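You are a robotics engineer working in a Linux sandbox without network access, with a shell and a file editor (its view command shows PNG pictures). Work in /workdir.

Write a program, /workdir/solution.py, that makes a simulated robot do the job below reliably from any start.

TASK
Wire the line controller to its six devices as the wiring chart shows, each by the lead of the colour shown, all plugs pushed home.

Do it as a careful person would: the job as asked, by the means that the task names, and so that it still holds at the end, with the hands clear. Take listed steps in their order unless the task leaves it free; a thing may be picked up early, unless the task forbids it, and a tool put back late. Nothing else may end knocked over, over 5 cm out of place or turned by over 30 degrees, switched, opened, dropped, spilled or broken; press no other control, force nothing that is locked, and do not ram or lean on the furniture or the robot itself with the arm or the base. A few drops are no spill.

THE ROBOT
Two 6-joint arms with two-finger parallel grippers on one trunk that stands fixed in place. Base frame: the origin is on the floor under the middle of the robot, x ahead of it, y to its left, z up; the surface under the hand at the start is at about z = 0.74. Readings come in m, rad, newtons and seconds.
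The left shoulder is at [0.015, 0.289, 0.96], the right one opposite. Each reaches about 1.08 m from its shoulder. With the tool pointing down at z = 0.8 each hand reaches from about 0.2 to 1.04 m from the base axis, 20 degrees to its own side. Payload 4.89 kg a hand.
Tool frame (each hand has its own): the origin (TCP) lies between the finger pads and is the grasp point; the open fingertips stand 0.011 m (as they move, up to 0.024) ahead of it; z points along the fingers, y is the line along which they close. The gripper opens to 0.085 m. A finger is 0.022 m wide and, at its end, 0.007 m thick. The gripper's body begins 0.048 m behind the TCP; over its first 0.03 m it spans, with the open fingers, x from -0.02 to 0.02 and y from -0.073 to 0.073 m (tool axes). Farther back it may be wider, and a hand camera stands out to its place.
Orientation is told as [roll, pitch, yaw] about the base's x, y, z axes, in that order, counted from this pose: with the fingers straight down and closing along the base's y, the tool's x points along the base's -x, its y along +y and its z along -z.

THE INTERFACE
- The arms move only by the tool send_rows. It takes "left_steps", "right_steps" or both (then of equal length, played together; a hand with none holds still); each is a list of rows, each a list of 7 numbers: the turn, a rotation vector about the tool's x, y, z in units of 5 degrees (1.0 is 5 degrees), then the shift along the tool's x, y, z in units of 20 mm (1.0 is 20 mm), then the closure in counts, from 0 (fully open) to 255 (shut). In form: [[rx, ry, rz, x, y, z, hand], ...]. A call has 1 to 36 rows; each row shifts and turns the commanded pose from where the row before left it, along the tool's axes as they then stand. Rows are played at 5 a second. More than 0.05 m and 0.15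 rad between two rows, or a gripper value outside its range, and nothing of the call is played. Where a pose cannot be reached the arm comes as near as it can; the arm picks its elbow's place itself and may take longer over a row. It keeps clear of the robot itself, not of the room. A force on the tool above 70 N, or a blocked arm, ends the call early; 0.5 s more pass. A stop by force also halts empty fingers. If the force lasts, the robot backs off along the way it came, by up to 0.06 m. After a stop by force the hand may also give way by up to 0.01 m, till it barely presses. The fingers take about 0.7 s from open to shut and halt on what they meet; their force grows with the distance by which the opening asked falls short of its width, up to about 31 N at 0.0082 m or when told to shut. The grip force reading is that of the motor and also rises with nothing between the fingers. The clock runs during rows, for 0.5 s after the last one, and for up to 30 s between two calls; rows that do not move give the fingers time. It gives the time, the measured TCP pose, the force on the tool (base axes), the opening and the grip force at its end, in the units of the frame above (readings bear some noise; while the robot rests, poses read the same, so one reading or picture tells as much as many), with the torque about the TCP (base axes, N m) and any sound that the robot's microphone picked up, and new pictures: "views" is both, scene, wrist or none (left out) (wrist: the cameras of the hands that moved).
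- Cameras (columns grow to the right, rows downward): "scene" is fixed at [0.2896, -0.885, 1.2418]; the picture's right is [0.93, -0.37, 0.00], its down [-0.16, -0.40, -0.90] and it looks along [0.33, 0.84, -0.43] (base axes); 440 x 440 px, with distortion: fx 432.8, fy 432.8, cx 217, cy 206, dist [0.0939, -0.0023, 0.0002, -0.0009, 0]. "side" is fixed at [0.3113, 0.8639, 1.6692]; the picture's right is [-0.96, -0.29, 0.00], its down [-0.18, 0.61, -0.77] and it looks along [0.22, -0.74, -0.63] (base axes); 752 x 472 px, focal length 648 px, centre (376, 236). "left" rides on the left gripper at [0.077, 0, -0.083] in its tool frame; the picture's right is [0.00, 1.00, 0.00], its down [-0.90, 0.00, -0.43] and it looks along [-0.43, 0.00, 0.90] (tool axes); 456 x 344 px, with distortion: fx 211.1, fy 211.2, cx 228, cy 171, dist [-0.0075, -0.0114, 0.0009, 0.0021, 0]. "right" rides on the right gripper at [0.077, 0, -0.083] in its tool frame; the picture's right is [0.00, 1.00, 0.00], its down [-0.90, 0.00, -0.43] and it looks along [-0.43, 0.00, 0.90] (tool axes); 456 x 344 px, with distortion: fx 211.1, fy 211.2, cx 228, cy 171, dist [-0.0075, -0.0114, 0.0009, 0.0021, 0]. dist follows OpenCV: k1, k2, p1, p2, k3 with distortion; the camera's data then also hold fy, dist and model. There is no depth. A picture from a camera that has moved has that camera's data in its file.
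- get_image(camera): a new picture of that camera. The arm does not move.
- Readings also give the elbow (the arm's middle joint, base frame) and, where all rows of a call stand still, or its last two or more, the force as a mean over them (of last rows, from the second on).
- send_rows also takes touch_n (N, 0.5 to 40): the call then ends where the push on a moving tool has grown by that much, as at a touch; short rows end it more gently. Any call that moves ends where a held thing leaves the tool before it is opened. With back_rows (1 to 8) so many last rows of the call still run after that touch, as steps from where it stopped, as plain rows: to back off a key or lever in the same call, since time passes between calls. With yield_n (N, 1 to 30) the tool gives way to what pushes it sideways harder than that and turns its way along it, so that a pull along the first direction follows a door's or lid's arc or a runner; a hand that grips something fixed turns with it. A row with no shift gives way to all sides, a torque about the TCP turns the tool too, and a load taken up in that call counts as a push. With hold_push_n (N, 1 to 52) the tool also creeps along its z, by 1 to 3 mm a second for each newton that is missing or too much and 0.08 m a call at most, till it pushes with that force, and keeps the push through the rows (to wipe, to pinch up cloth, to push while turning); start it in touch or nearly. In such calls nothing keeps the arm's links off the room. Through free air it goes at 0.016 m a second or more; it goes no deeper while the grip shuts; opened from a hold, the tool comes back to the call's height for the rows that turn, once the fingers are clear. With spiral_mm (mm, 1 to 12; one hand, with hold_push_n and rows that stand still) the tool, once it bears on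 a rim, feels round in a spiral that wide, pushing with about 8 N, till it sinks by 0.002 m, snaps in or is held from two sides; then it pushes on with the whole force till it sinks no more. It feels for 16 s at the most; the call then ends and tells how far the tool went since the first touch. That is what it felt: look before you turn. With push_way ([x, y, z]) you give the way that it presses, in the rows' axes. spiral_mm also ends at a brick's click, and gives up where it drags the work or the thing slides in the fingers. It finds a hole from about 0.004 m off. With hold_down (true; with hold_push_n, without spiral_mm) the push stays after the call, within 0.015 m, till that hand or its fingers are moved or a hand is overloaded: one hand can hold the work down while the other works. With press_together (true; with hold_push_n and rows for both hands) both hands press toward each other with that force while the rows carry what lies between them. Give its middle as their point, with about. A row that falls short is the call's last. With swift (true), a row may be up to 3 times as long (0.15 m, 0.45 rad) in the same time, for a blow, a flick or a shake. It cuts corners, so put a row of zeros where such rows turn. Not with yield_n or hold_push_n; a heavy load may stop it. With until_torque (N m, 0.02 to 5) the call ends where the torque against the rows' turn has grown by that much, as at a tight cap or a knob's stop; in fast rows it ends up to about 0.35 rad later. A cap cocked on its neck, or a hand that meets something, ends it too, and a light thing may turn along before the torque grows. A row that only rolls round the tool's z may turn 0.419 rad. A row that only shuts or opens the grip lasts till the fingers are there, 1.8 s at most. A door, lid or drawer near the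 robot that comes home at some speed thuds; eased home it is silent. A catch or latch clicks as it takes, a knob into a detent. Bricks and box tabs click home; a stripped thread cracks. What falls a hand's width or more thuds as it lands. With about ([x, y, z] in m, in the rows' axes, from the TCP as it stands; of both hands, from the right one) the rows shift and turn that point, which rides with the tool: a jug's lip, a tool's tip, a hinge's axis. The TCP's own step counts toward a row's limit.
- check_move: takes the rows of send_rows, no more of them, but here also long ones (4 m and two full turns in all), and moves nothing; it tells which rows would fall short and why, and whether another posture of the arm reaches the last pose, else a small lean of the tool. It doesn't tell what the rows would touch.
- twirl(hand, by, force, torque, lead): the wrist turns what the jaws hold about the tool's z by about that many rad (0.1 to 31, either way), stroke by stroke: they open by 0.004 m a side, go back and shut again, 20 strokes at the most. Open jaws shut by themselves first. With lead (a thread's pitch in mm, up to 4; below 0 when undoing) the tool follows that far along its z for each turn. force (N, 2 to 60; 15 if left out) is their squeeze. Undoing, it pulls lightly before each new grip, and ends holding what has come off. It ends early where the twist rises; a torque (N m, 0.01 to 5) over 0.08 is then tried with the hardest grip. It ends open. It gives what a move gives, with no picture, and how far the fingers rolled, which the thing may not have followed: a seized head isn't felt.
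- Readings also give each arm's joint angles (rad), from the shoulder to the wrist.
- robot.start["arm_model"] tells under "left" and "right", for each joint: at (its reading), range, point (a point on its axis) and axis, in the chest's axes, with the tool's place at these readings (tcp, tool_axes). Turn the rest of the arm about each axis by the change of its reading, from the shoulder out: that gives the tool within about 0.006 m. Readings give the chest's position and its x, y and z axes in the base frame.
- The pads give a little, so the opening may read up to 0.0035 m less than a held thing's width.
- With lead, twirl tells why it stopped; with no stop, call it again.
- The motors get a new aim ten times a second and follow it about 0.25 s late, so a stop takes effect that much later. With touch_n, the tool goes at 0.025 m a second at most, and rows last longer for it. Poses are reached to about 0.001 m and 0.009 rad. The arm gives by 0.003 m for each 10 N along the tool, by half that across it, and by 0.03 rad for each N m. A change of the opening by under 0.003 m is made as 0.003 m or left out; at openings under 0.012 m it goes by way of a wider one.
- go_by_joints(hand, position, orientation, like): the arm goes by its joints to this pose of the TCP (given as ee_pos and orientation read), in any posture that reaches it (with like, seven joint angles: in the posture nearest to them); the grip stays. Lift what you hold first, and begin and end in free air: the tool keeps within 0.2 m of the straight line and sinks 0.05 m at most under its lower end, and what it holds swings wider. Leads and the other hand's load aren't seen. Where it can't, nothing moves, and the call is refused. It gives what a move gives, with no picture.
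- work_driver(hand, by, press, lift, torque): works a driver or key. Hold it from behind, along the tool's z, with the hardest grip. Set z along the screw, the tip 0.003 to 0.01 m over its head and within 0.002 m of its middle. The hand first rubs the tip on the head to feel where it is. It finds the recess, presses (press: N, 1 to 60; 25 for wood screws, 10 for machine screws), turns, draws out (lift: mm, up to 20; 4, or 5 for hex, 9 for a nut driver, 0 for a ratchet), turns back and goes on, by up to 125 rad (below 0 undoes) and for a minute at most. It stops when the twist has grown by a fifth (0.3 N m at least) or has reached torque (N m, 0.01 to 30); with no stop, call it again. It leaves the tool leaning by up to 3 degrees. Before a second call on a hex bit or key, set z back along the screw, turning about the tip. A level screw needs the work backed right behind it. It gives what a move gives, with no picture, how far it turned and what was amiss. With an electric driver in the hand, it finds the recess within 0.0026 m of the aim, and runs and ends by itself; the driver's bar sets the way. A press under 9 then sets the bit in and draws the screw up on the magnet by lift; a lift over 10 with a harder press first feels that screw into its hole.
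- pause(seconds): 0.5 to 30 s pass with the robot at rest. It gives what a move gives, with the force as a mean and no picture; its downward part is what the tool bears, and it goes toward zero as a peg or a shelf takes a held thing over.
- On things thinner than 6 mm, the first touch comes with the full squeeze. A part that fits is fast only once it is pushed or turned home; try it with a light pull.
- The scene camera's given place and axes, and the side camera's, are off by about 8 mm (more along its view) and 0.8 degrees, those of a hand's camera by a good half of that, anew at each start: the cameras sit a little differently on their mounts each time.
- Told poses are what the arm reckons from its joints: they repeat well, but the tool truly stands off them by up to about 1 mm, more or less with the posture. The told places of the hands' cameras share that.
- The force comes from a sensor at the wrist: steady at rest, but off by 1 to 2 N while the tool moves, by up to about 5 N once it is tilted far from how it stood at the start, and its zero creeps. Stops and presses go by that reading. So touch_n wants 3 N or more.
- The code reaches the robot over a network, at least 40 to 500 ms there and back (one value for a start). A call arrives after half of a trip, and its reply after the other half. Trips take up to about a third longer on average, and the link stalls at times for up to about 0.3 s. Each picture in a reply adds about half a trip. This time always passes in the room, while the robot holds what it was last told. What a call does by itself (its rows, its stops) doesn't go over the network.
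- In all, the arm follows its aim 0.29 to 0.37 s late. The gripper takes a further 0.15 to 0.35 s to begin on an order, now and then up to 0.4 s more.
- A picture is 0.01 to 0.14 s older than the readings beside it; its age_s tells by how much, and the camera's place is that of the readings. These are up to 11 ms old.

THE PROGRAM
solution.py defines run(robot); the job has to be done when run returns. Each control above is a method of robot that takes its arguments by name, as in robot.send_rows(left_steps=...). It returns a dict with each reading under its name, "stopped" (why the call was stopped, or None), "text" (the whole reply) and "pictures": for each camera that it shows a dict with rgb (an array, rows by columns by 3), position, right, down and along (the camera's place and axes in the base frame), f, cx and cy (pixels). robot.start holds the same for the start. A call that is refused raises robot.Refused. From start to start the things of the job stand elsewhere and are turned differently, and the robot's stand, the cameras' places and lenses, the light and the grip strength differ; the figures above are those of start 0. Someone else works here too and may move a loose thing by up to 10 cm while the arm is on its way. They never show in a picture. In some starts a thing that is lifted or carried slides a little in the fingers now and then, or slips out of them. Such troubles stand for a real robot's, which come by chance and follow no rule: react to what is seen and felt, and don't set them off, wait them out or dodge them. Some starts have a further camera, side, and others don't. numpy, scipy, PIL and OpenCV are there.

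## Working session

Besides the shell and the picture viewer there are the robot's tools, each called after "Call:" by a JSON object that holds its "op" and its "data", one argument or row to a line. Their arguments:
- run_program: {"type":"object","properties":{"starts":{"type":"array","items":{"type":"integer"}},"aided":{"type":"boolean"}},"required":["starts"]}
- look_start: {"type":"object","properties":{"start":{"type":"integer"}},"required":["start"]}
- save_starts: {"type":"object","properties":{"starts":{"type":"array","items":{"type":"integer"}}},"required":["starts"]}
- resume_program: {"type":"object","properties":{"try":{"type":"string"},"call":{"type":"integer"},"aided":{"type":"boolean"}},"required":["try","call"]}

Start 0 reads:
clock: 0.0
left_ee_pos: [0.5494, 0.1104, 1.1056]
left_orientation: [0.0, 0.0, 0.0]
left_wrist_force: [0.0, 0.0, 0.0]
left_torque: [0.0, 0.0, 0.0]
left_finger_gap: 0.0851
left_grasp_force: 0.1
left_joint angles: [0.33, 0.171, 0.0, 1.48, 1.651, 1.571, 0.33]
left_elbow: [0.126, 0.3897, 1.3791]
right_ee_pos: [0.6326, -0.3325, 1.065]
right_orientation: [0.0, 0.0, 0.0]
right_wrist_force: [0.0, 0.0, 0.0]
right_torque: [0.0, 0.0, 0.0]
right_finger_gap: 0.0851
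right_grasp_force: 0.1
right_joint angles: [-0.082, 0.183, 0.0, 1.569, 1.752, 1.571, -0.082]
right_elbow: [0.1379, -0.419, 1.3779]
chest position: [0.0002, -0.0001, 0.96]
chest axes: [[1.0, 0.0004, 0.0], [-0.0004, 1.0, 0.0], [0.0, 0.0, 1.0]]
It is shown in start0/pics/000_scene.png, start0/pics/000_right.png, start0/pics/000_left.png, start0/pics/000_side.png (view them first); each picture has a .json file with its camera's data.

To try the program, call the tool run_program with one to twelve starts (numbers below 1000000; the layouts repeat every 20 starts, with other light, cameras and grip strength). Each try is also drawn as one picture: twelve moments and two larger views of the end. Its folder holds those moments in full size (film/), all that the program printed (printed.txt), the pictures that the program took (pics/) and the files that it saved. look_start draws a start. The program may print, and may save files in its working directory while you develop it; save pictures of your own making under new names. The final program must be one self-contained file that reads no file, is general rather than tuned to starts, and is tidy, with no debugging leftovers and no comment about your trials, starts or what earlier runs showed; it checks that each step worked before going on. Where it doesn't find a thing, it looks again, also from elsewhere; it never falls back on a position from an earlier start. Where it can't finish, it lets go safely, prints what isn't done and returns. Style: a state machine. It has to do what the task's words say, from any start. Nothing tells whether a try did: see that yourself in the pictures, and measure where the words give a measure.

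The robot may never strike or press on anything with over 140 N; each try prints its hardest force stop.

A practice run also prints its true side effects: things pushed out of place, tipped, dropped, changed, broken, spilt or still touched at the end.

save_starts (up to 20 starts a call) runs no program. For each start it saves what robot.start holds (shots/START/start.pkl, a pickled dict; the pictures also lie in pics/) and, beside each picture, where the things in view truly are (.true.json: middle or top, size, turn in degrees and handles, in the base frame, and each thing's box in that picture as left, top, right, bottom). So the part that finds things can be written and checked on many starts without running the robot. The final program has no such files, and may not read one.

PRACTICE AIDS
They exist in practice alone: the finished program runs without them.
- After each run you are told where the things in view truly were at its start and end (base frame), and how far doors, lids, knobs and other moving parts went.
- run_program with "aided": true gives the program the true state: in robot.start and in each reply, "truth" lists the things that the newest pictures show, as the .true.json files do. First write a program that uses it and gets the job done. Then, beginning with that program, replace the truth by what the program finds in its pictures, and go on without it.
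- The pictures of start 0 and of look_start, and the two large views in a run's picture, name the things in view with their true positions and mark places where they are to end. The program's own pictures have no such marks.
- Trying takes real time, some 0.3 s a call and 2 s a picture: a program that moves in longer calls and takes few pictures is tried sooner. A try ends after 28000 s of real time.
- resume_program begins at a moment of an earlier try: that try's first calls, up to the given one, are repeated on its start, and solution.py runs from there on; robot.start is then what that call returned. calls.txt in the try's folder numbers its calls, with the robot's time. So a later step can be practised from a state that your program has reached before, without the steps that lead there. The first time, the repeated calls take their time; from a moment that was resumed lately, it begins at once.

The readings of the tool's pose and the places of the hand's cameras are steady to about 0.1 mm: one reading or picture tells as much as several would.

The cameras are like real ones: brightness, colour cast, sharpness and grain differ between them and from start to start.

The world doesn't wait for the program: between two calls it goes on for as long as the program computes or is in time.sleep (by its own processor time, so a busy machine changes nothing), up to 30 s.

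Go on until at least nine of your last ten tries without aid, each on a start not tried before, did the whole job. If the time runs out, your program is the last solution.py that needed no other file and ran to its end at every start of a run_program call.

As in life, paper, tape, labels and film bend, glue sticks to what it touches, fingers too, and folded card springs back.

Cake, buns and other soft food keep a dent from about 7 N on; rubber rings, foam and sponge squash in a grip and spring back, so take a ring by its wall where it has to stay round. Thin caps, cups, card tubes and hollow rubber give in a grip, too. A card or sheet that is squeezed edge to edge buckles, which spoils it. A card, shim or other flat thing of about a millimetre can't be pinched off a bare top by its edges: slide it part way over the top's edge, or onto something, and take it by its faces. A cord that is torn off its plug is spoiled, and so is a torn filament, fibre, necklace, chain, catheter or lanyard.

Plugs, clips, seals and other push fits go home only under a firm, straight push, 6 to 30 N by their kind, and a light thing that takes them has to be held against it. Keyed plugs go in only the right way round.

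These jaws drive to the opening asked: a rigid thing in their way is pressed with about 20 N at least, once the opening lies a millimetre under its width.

```bash
cd /workdir; ls -laR . | head -50; cat start0/pics/*.json; nproc; free -g; python3 -V
```

```text
.:
total 16
drwxr-xr-x  4 agent agent 4096 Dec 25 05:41 .
drwxr-xr-x 22 root  root  4096 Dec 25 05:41 ..
drwxr-xr-x  2 agent agent 4096 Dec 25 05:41 pics
drwxr-xr-x  3 agent agent 4096 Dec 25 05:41 start0

./pics:
total 8
drwxr-xr-x 2 agent agent 4096 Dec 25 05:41 .
drwxr-xr-x 4 agent agent 4096 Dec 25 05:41 ..

./start0:
total 12
drwxr-xr-x 3 agent agent 4096 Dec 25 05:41 .
drwxr-xr-x 4 agent agent 4096 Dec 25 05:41 ..
drwxr-xr-x 2 agent agent 4096 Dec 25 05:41 pics

./start0/pics:
total 1388
drwxr-xr-x 2 agent agent   4096 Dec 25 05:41 .
drwxr-xr-x 3 agent agent   4096 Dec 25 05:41 ..
-rw-r--r-- 1 agent agent    275 Jan  1  1970 000_left.json
-rw-r--r-- 1 agent agent 256869 Jan  1  1970 000_left.png
-rw-r--r-- 1 agent agent    275 Jan  1  1970 000_right.json
-rw-r--r-- 1 agent agent 264012 Jan  1  1970 000_right.png
-rw-r--r-- 1 agent agent    276 Jan  1  1970 000_scene.json
-rw-r--r-- 1 agent agent 307089 Jan  1  1970 000_scene.png
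-rw-r--r-- 1 agent agent    197 Jan  1  1970 000_side.json
-rw-r--r-- 1 agent agent 564299 Jan  1  1970 000_side.png
{"position": [0.4725, 0.1109, 1.1879], "right": [-0.0004, 1.0, 0.0011], "down": [0.9027, -0.0001, 0.4302], "along": [0.4302, 0.0012, -0.9027], "f": 211.1, "cx": 228.0, "cy": 171.0, "fy": 211.2, "dist": [-0.0075, -0.0114, 0.0009, 0.0021, 0], "model": "radial", "age_s": 0.016}{"position": [0.5543, -0.3322, 1.1489], "right": [-0.0005, 1.0, 0.0006], "down": [0.9031, 0.0001, 0.4296], "along": [0.4296, 0.0008, -0.9031], "f": 211.1, "cx": 228.0, "cy": 171.0, "fy": 211.2, "dist": [-0.0075, -0.0114, 0.0009, 0.0021, 0], "model": "radial", "age_s": 0.035}{"position": [0.2896, -0.885, 1.2418], "right": [0.9299, -0.3677, 0.0], "down": [-0.1581, -0.3998, -0.9029], "along": [0.332, 0.8396, -0.4299], "f": 432.8, "cx": 217.0, "cy": 206.0, "fy": 432.8, "dist": [0.0939, -0.0023, 0.0002, -0.0009, 0], "model": "radial", "age_s": 0.096}{"position": [0.3113, 0.8639, 1.6692], "right": [-0.9581, -0.2866, 0.0], "down": [-0.1811, 0.6055, -0.7749], "along": [0.2221, -0.7424, -0.632], "f": 648.4, "cx": 376.0, "cy": 236.0, "age_s": 0.06}2
               total        used        free      shared  buff/cache   available
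Mem:               3           0           3           0           0           3
Swap:              0           0           0
Python 3.13.15
```

View /workdir/start0/pics/000_scene.png

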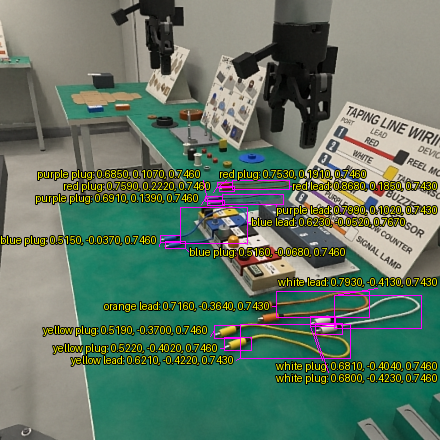

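View /workdir/start0/pics/000_right.png

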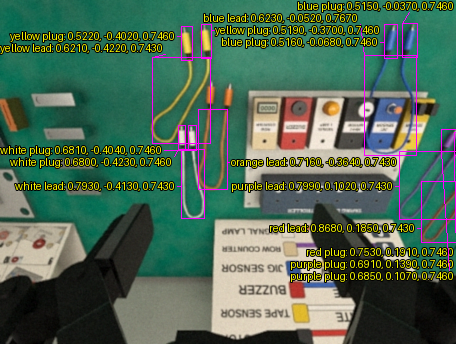

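View /workdir/start0/pics/000_left.png

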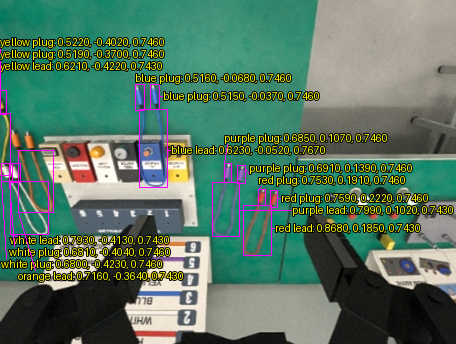

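View /workdir/start0/pics/000_side.png

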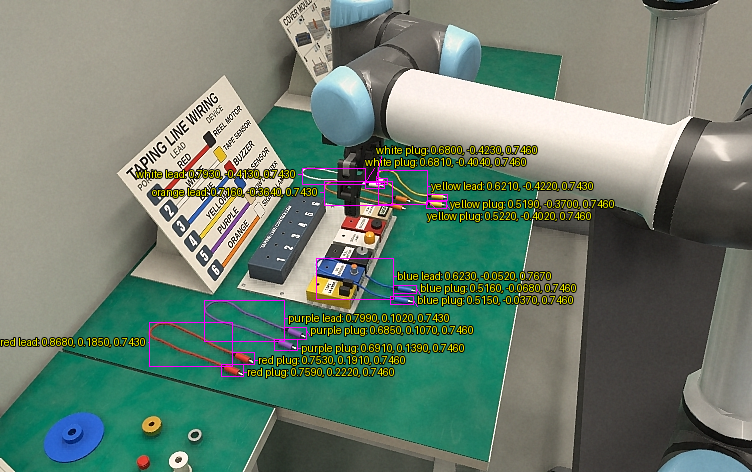

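Call:
{"op": "save_starts", "data": {
  "starts": [0,1,2,3,4,5,6,7,8,9,10,11,12,13,14,15,16,17,18,19]
}}

```text
shots/0: start.pkl, pics/000_scene.true.json, pics/000_right.true.json, pics/000_left.true.json, pics/000_side.true.json
shots/1: start.pkl, pics/000_scene.true.json, pics/000_right.true.json, pics/000_left.true.json, pics/000_side.true.json
shots/2: start.pkl, pics/000_scene.true.json, pics/000_right.true.json, pics/000_left.true.json, pics/000_side.true.json
shots/3: start.pkl, pics/000_scene.true.json, pics/000_right.true.json, pics/000_left.true.json, pics/000_side.true.json
shots/4: start.pkl, pics/000_scene.true.json, pics/000_right.true.json, pics/000_left.true.json, pics/000_side.true.json
shots/5: start.pkl, pics/000_scene.true.json, pics/000_right.true.json, pics/000_left.true.json, pics/000_side.true.json
shots/6: start.pkl, pics/000_scene.true.json, pics/000_right.true.json, pics/000_left.true.json, pics/000_side.true.json
shots/7: start.pkl, pics/000_scene.true.json, pics/000_right.true.json, pics/000_left.true.json, pics/000_side.true.json
shots/8: start.pkl, pics/000_scene.true.json, pics/000_right.true.json, pics/000_left.true.json, pics/000_side.true.json
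shots/9: start.pkl, pics/000_scene.true.json, pics/000_right.true.json, pics/000_left.true.json, pics/000_side.true.json
shots/10: start.pkl, pics/000_scene.true.json, pics/000_right.true.json, pics/000_left.true.json, pics/000_side.true.json
shots/11: start.pkl, pics/000_scene.true.json, pics/000_right.true.json, pics/000_left.true.json, pics/000_side.true.json
shots/12: start.pkl, pics/000_scene.true.json, pics/000_right.true.json, pics/000_left.true.json, pics/000_side.true.json
shots/13: start.pkl, pics/000_scene.true.json, pics/000_right.true.json, pics/000_left.true.json, pics/000_side.true.json
shots/14: start.pkl, pics/000_scene.true.json, pics/000_right.true.json, pics/000_left.true.json, pics/000_side.true.json
shots/15: start.pkl, pics/000_scene.true.json, pics/000_right.true.json, pics/000_left.true.json, pics/000_side.true.json
shots/16: start.pkl, pics/000_scene.true.json, pics/000_right.true.json, pics/000_left.true.json, pics/000_side.true.json
shots/17: start.pkl, pics/000_scene.true.json, pics/000_right.true.json, pics/000_left.true.json, pics/000_side.true.json
shots/18: start.pkl, pics/000_scene.true.json, pics/000_right.true.json, pics/000_left.true.json, pics/000_side.true.json
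shots/19: start.pkl, pics/000_scene.true.json, pics/000_right.true.json, pics/000_left.true.json, pics/000_side.true.json
```

```bash
cd /workdir; ls -la shots/0 shots/0/pics pics; cat shots/0/pics/000_side.true.json; echo; cat shots/0/pics/000_right.true.json; python3 -c "
import pickle
s=pickle.load(open('shots/0/start.pkl','rb'))
for k,v in s.items():
    if k=='pictures':
        for c,p in v.items(): print(c,{a:(b.shape if a=='rgb' else b) for a,b in p.items()})
    else: print(k,v)
"; pip list 2>/dev/null; fc-list | head; which gcc g++ cc
```

```text
pics:
total 8
drwxr-xr-x 2 agent agent 4096 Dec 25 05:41 .
drwxr-xr-x 5 agent agent 4096 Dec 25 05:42 ..

shots/0:
total 2544
drwxr-xr-x  3 agent agent    4096 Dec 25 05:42 .
drwxr-xr-x 22 agent agent    4096 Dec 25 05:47 ..
drwxr-xr-x  2 agent agent    4096 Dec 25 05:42 pics
-rw-r--r--  1 agent agent 2592169 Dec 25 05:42 start.pkl

shots/0/pics:
total 1388
drwxr-xr-x 2 agent agent   4096 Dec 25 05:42 .
drwxr-xr-x 3 agent agent   4096 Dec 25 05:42 ..
-rw-r--r-- 1 agent agent    275 Jan  1  1970 000_left.json
-rw-r--r-- 1 agent agent 246099 Jan  1  1970 000_left.png
-rw-r--r-- 1 agent agent   2988 Jan  1  1970 000_left.true.json
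-rw-r--r-- 1 agent agent    275 Jan  1  1970 000_right.json
-rw-r--r-- 1 agent agent 254028 Jan  1  1970 000_right.png
-rw-r--r-- 1 agent agent   2967 Jan  1  1970 000_right.true.json
-rw-r--r-- 1 agent agent    276 Jan  1  1970 000_scene.json
-rw-r--r-- 1 agent agent 297410 Jan  1  1970 000_scene.png
-rw-r--r-- 1 agent agent   3006 Jan  1  1970 000_scene.true.json
-rw-r--r-- 1 agent agent    197 Jan  1  1970 000_side.json
-rw-r--r-- 1 agent agent 569514 Jan  1  1970 000_side.png
-rw-r--r-- 1 agent agent   3006 Jan  1  1970 000_side.true.json
{"time_s": 0.0, "things": [{"name": "red lead", "centre": [0.868, 0.185, 0.743], "corners": [[0.774, 0.187, 0.746], [0.942, 0.157, 0.742], [0.95, 0.185, 0.742], [0.78, 0.218, 0.746]], "top_z": 0.746, "box": [149, 322, 232, 366]}, {"name": "red plug", "centre": [0.759, 0.222, 0.746], "size": [0.012, 0.012, 0.048], "yaw": -101.0, "tilt": 90, "foot_top_z": [0.74, 0.752], "box": [221, 364, 243, 376]}, {"name": "red plug", "centre": [0.753, 0.191, 0.746], "size": [0.012, 0.012, 0.048], "yaw": -101.0, "tilt": 90, "foot_top_z": [0.74, 0.752], "box": [232, 352, 254, 364]}, {"name": "white lead", "centre": [0.793, -0.413, 0.743], "corners": [[0.701, -0.424, 0.746], [0.87, -0.426, 0.742], [0.871, -0.401, 0.742], [0.703, -0.404, 0.746]], "top_z": 0.746, "box": [302, 168, 365, 184]}, {"name": "white plug", "centre": [0.681, -0.404, 0.746], "size": [0.012, 0.012, 0.048], "yaw": -89.0, "tilt": 90, "foot_top_z": [0.74, 0.752], "box": [365, 182, 384, 188]}, {"name": "white plug", "centre": [0.68, -0.423, 0.746], "size": [0.012, 0.012, 0.048], "yaw": -92.0, "tilt": 90, "foot_top_z": [0.74, 0.752], "box": [376, 178, 387, 184]}, {"name": "blue lead", "centre": [0.623, -0.052, 0.767], "corners": [[0.537, -0.036, 0.746], [0.538, -0.067, 0.746], [0.691,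 -0.073, 0.78], [0.687, -0.029, 0.792]], "top_z": 0.793, "box": [316, 258, 393, 299]}, {"name": "blue plug", "centre": [0.515, -0.037, 0.746], "size": [0.012, 0.012, 0.048], "yaw": -88.0, "tilt": 90, "foot_top_z": [0.74, 0.752], "box": [390, 296, 413, 304]}, {"name": "blue plug", "centre": [0.516, -0.068, 0.746], "size": [0.012, 0.012, 0.048], "yaw": -88.0, "tilt": 90, "foot_top_z": [0.74, 0.752], "box": [393, 285, 416, 293]}, {"name": "yellow lead", "centre": [0.621, -0.422, 0.743], "corners": [[0.544, -0.399, 0.746], [0.67, -0.48, 0.742], [0.69, -0.454, 0.742], [0.541, -0.367, 0.746]], "top_z": 0.746, "box": [378, 170, 427, 204]}, {"name": "yellow plug", "centre": [0.519, -0.37, 0.746], "size": [0.012, 0.012, 0.048], "yaw": -84.0, "tilt": 90, "foot_top_z": [0.74, 0.752], "box": [426, 201, 446, 208]}, {"name": "yellow plug", "centre": [0.522, -0.402, 0.746], "size": [0.012, 0.012, 0.048], "yaw": -84.0, "tilt": 90, "foot_top_z": [0.74, 0.752], "box": [427, 194, 447, 200]}, {"name": "purple lead", "centre": [0.799, 0.102, 0.743], "corners": [[0.706, 0.103, 0.746], [0.869, 0.073, 0.742], [0.879, 0.1, 0.742], [0.712, 0.135, 0.746]], "top_z": 0.746, "box": [204, 300, 284, 341]}, {"name": "purple plug", "centre": [0.691, 0.139, 0.746], "size": [0.012, 0.012, 0.048], "yaw": -101.0, "tilt": 90, "foot_top_z": [0.74, 0.752], "box": [274, 339, 297, 350]}, {"name": "purple plug", "centre": [0.685, 0.107, 0.746], "size": [0.012, 0.012, 0.048], "yaw": -101.0, "tilt": 90, "foot_top_z": [0.74, 0.752], "box": [284, 327, 306, 339]}, {"name": "orange lead", "centre": [0.716, -0.364, 0.743], "corners": [[0.624, -0.368, 0.746], [0.788, -0.389, 0.742], [0.796, -0.361, 0.742], [0.627, -0.336, 0.746]], "top_z": 0.746, "box": [324, 181, 392, 205]}]}
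{"time_s": 0.0, "things": [{"name": "red lead", "centre": [0.868, 0.185, 0.743], "corners": [[0.774, 0.187, 0.746], [0.942, 0.157, 0.742], [0.95, 0.185, 0.742], [0.78, 0.218, 0.746]], "top_z": 0.746, "box": [421, 181, 471, 242]}, {"name": "red plug", "centre": [0.759, 0.222, 0.746], "size": [0.012, 0.012, 0.048], "yaw": -101.0, "tilt": 90, "foot_top_z": [0.74, 0.752]}, {"name": "red plug", "centre": [0.753, 0.191, 0.746], "size": [0.012, 0.012, 0.048], "yaw": -101.0, "tilt": 90, "foot_top_z": [0.74, 0.752], "box": [464, 166, 471, 182]}, {"name": "white lead", "centre": [0.793, -0.413, 0.743], "corners": [[0.701, -0.424, 0.746], [0.87, -0.426, 0.742], [0.871, -0.401, 0.742], [0.703, -0.404, 0.746]], "top_z": 0.746, "box": [181, 149, 204, 218]}, {"name": "white plug", "centre": [0.681, -0.404, 0.746], "size": [0.012, 0.012, 0.048], "yaw": -89.0, "tilt": 90, "foot_top_z": [0.74, 0.752], "box": [188, 125, 196, 150]}, {"name": "white plug", "centre": [0.68, -0.423, 0.746], "size": [0.012, 0.012, 0.048], "yaw": -92.0, "tilt": 90, "foot_top_z": [0.74, 0.752], "box": [178, 125, 185, 149]}, {"name": "blue lead", "centre": [0.623, -0.052, 0.767], "corners": [[0.537, -0.036, 0.746], [0.538, -0.067, 0.746], [0.691, -0.073, 0.78], [0.687, -0.029, 0.792]], "top_z": 0.793, "box": [364, 55, 416, 155]}, {"name": "blue plug", "centre": [0.515, -0.037, 0.746], "size": [0.012, 0.012, 0.048], "yaw": -88.0, "tilt": 90, "foot_top_z": [0.74, 0.752], "box": [402, 23, 417, 57]}, {"name": "blue plug", "centre": [0.516, -0.068, 0.746], "size": [0.012, 0.012, 0.048], "yaw": -88.0, "tilt": 90, "foot_top_z": [0.74, 0.752], "box": [384, 24, 397, 58]}, {"name": "yellow lead", "centre": [0.621, -0.422, 0.743], "corners": [[0.544, -0.399, 0.746], [0.67, -0.48, 0.742], [0.69, -0.454, 0.742], [0.541, -0.367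, 0.746]], "top_z": 0.746, "box": [152, 57, 210, 143]}, {"name": "yellow plug", "centre": [0.519, -0.37, 0.746], "size": [0.012, 0.012, 0.048], "yaw": -84.0, "tilt": 90, "foot_top_z": [0.74, 0.752], "box": [201, 24, 211, 58]}, {"name": "yellow plug", "centre": [0.522, -0.402, 0.746], "size": [0.012, 0.012, 0.048], "yaw": -84.0, "tilt": 90, "foot_top_z": [0.74, 0.752], "box": [181, 26, 192, 60]}, {"name": "purple lead", "centre": [0.799, 0.102, 0.743], "corners": [[0.706, 0.103, 0.746], [0.869, 0.073, 0.742], [0.879, 0.1, 0.742], [0.712, 0.135, 0.746]], "top_z": 0.746, "box": [399, 151, 457, 219]}, {"name": "purple plug", "centre": [0.691, 0.139, 0.746], "size": [0.012, 0.012, 0.048], "yaw": -101.0, "tilt": 90, "foot_top_z": [0.74, 0.752], "box": [454, 132, 471, 155]}, {"name": "purple plug", "centre": [0.685, 0.107, 0.746], "size": [0.012, 0.012, 0.048], "yaw": -101.0, "tilt": 90, "foot_top_z": [0.74, 0.752], "box": [441, 129, 457, 151]}, {"name": "orange lead", "centre": [0.716, -0.364, 0.743], "corners": [[0.624, -0.368, 0.746], [0.788, -0.389, 0.742], [0.796, -0.361, 0.742], [0.627, -0.336, 0.746]], "top_z": 0.746, "box": [198, 109, 227, 189]}]}stopped None
text clock: 0.0
left_ee_pos: [0.5494, 0.1104, 1.1056]
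left_orientation: [0.0, 0.0, 0.0]
left_wrist_force: [0.0, 0.0, 0.0]
left_torque: [0.0, 0.0, 0.0]
left_finger_gap: 0.0851
left_grasp_force: 0.1
left_joint angles: [0.33, 0.171, 0.0, 1.48, 1.651, 1.571, 0.33]
left_elbow: [0.126, 0.3897, 1.3791]
right_ee_pos: [0.6326, -0.3325, 1.065]
right_orientation: [0.0, 0.0, 0.0]
right_wrist_force: [0.0, 0.0, 0.0]
right_torque: [0.0, 0.0, 0.0]
right_finger_gap: 0.0851
right_grasp_force: 0.1
right_joint angles: [-0.082, 0.183, 0.0, 1.569, 1.752, 1.571, -0.082]
right_elbow: [0.1379, -0.419, 1.3779]
chest position: [0.0002, -0.0001, 0.96]
chest axes: [[1.0, 0.0004, 0.0], [-0.0004, 1.0, 0.0], [0.0, 0.0, 1.0]]
clock 0.0
left_ee_pos [0.5494, 0.1104, 1.1056]
left_orientation [0.0, 0.0, 0.0]
left_wrist_force [0.0, 0.0, 0.0]
left_torque [0.0, 0.0, 0.0]
left_finger_gap 0.0851
left_grasp_force 0.1
left_joint angles [0.33, 0.171, 0.0, 1.48, 1.651, 1.571, 0.33]
left_elbow [0.126, 0.3897, 1.3791]
right_ee_pos [0.6326, -0.3325, 1.065]
right_orientation [0.0, 0.0, 0.0]
right_wrist_force [0.0, 0.0, 0.0]
right_torque [0.0, 0.0, 0.0]
right_finger_gap 0.0851
right_grasp_force 0.1
right_joint angles [-0.082, 0.183, 0.0, 1.569, 1.752, 1.571, -0.082]
right_elbow [0.1379, -0.419, 1.3779]
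chest position [0.0002, -0.0001, 0.96]
chest axes [[1.0, 0.0004, 0.0], [-0.0004, 1.0, 0.0], [0.0, 0.0, 1.0]]
scene {'position': array([ 0.2896, -0.885 ,  1.2418]), 'right': array([ 0.9299, -0.3677,  0.    ]), 'down': array([-0.1581, -0.3998, -0.9029]), 'along': array([ 0.332 ,  0.8396, -0.4299]), 'f': 432.8, 'cx': 217.0, 'cy': 206.0, 'fy': 432.8, 'dist': array([ 0.0939, -0.0023,  0.0002, -0.0009,  0.    ]), 'model': 'radial', 'age_s': 0.096, 'rgb': (440, 440, 3)}
right {'position': array([ 0.5543, -0.3322,  1.1489]), 'right': array([-5.e-04,  1.e+00,  6.e-04]), 'down': array([9.031e-01, 1.000e-04, 4.296e-01]), 'along': array([ 4.296e-01,  8.000e-04, -9.031e-01]), 'f': 211.1, 'cx': 228.0, 'cy': 171.0, 'fy': 211.2, 'dist': array([-0.0075, -0.0114,  0.0009,  0.0021,  0.    ]), 'model': 'radial', 'age_s': 0.035, 'rgb': (344, 456, 3)}
left {'position': array([0.4725, 0.1109, 1.1879]), 'right': array([-4.0e-04,  1.0e+00,  1.1e-03]), 'down': array([ 9.027e-01, -1.000e-04,  4.302e-01]), 'along': array([ 0.4302,  0.0012, -0.9027]), 'f': 211.1, 'cx': 228.0, 'cy': 171.0, 'fy': 211.2, 'dist': array([-0.0075, -0.0114,  0.0009,  0.0021,  0.    ]), 'model': 'radial', 'age_s': 0.016, 'rgb': (344, 456, 3)}
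side {'position': array([0.3113, 0.8639, 1.6692]), 'right': array([-0.9581, -0.2866,  0.    ]), 'down': array([-0.1811,  0.6055, -0.7749]), 'along': array([ 0.2221, -0.7424, -0.632 ]), 'f': 648.4, 'cx': 376.0, 'cy': 236.0, 'age_s': 0.06, 'rgb': (472, 752, 3)}
arm_model {'left': {'at': [0.33057, 0.17157, 0.0, 1.47917, 1.65143, 1.5708, 0.33074], 'range': [[-2.96706, 2.96706], [-1.65806, 1.95477], [0.0, 0.0], [0.03491, 2.86234], [-1.15192, 4.76475], [-2.96706, 2.96706], [-3.05433, 3.05433]], 'point': [[0.06, 0.42, 0.0], [0.0152, 0.2895, 0.0], [0.0152, 0.2895, 0.0], [0.1264, 0.3898, 0.4188], [0.496, 0.263, 0.3874], [0.4547, 0.1429, 0.3874], [0.5494, 0.1104, 0.2875]], 'axis': [[0.0, 0.0, -1.0], [0.3246, 0.9459, 0.0], [0.0, 0.0, 0.0], [0.3246, 0.9459, 0.0], [-0.3246, -0.9459, 0.0], [0.9459, -0.3246, 0.0007], [-0.0006, 0.0001, 1.0]], 'slides': [False, False, False, False, False, False, False], 'tcp': [0.5495, 0.1104, 0.1455], 'tool_axes': [[-1.0, -0.0001, -0.0006], [-0.0001, 1.0, -0.0001], [0.0006, -0.0001, -1.0]]}, 'right': {'at': [-0.08203, 0.18413, 0.0, 1.56835, 1.75214, 1.57115, -0.08221], 'range': [[-2.96706, 2.96706], [-1.65806, 1.95477], [0.0, 0.0], [0.03491, 2.86234], [-1.15192, 4.76475], [-2.96706, 2.96706], [-3.05433, 3.05433]], 'point': [[0.06, -0.42, 0.0], [0.0713, -0.2825, 0.0], [0.0713, -0.2825, 0.0], [0.1381, -0.4194, 0.4178], [0.5224, -0.451, 0.347], [0.5328, -0.3244, 0.347], [0.6324, -0.3326, 0.247]], 'axis': [[0.0, 0.0, 1.0], [0.0819, 0.9966, 0.0], [0.0, 0.0, 0.0], [0.0819, 0.9966, 0.0], [-0.0819, -0.9966, 0.0], [-0.9966, 0.0819, 0.0002], [-0.0003, -0.0003, -1.0]], 'slides': [False, False, False, False, False, False, False], 'tcp': [0.6324, -0.3327, 0.105], 'tool_axes': [[-1.0, -0.0002, 0.0003], [-0.0002, 1.0, -0.0003], [-0.0003, -0.0003, -1.0]]}}bash: fc-list: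 command not found
which: no gcc in (/usr/local/sbin:/usr/local/bin:/usr/sbin:/usr/bin:/sbin:/bin)
which: no g++ in (/usr/local/sbin:/usr/local/bin:/usr/sbin:/usr/bin:/sbin:/bin)
which: no cc in (/usr/local/sbin:/usr/local/bin:/usr/sbin:/usr/bin:/sbin:/bin)
```

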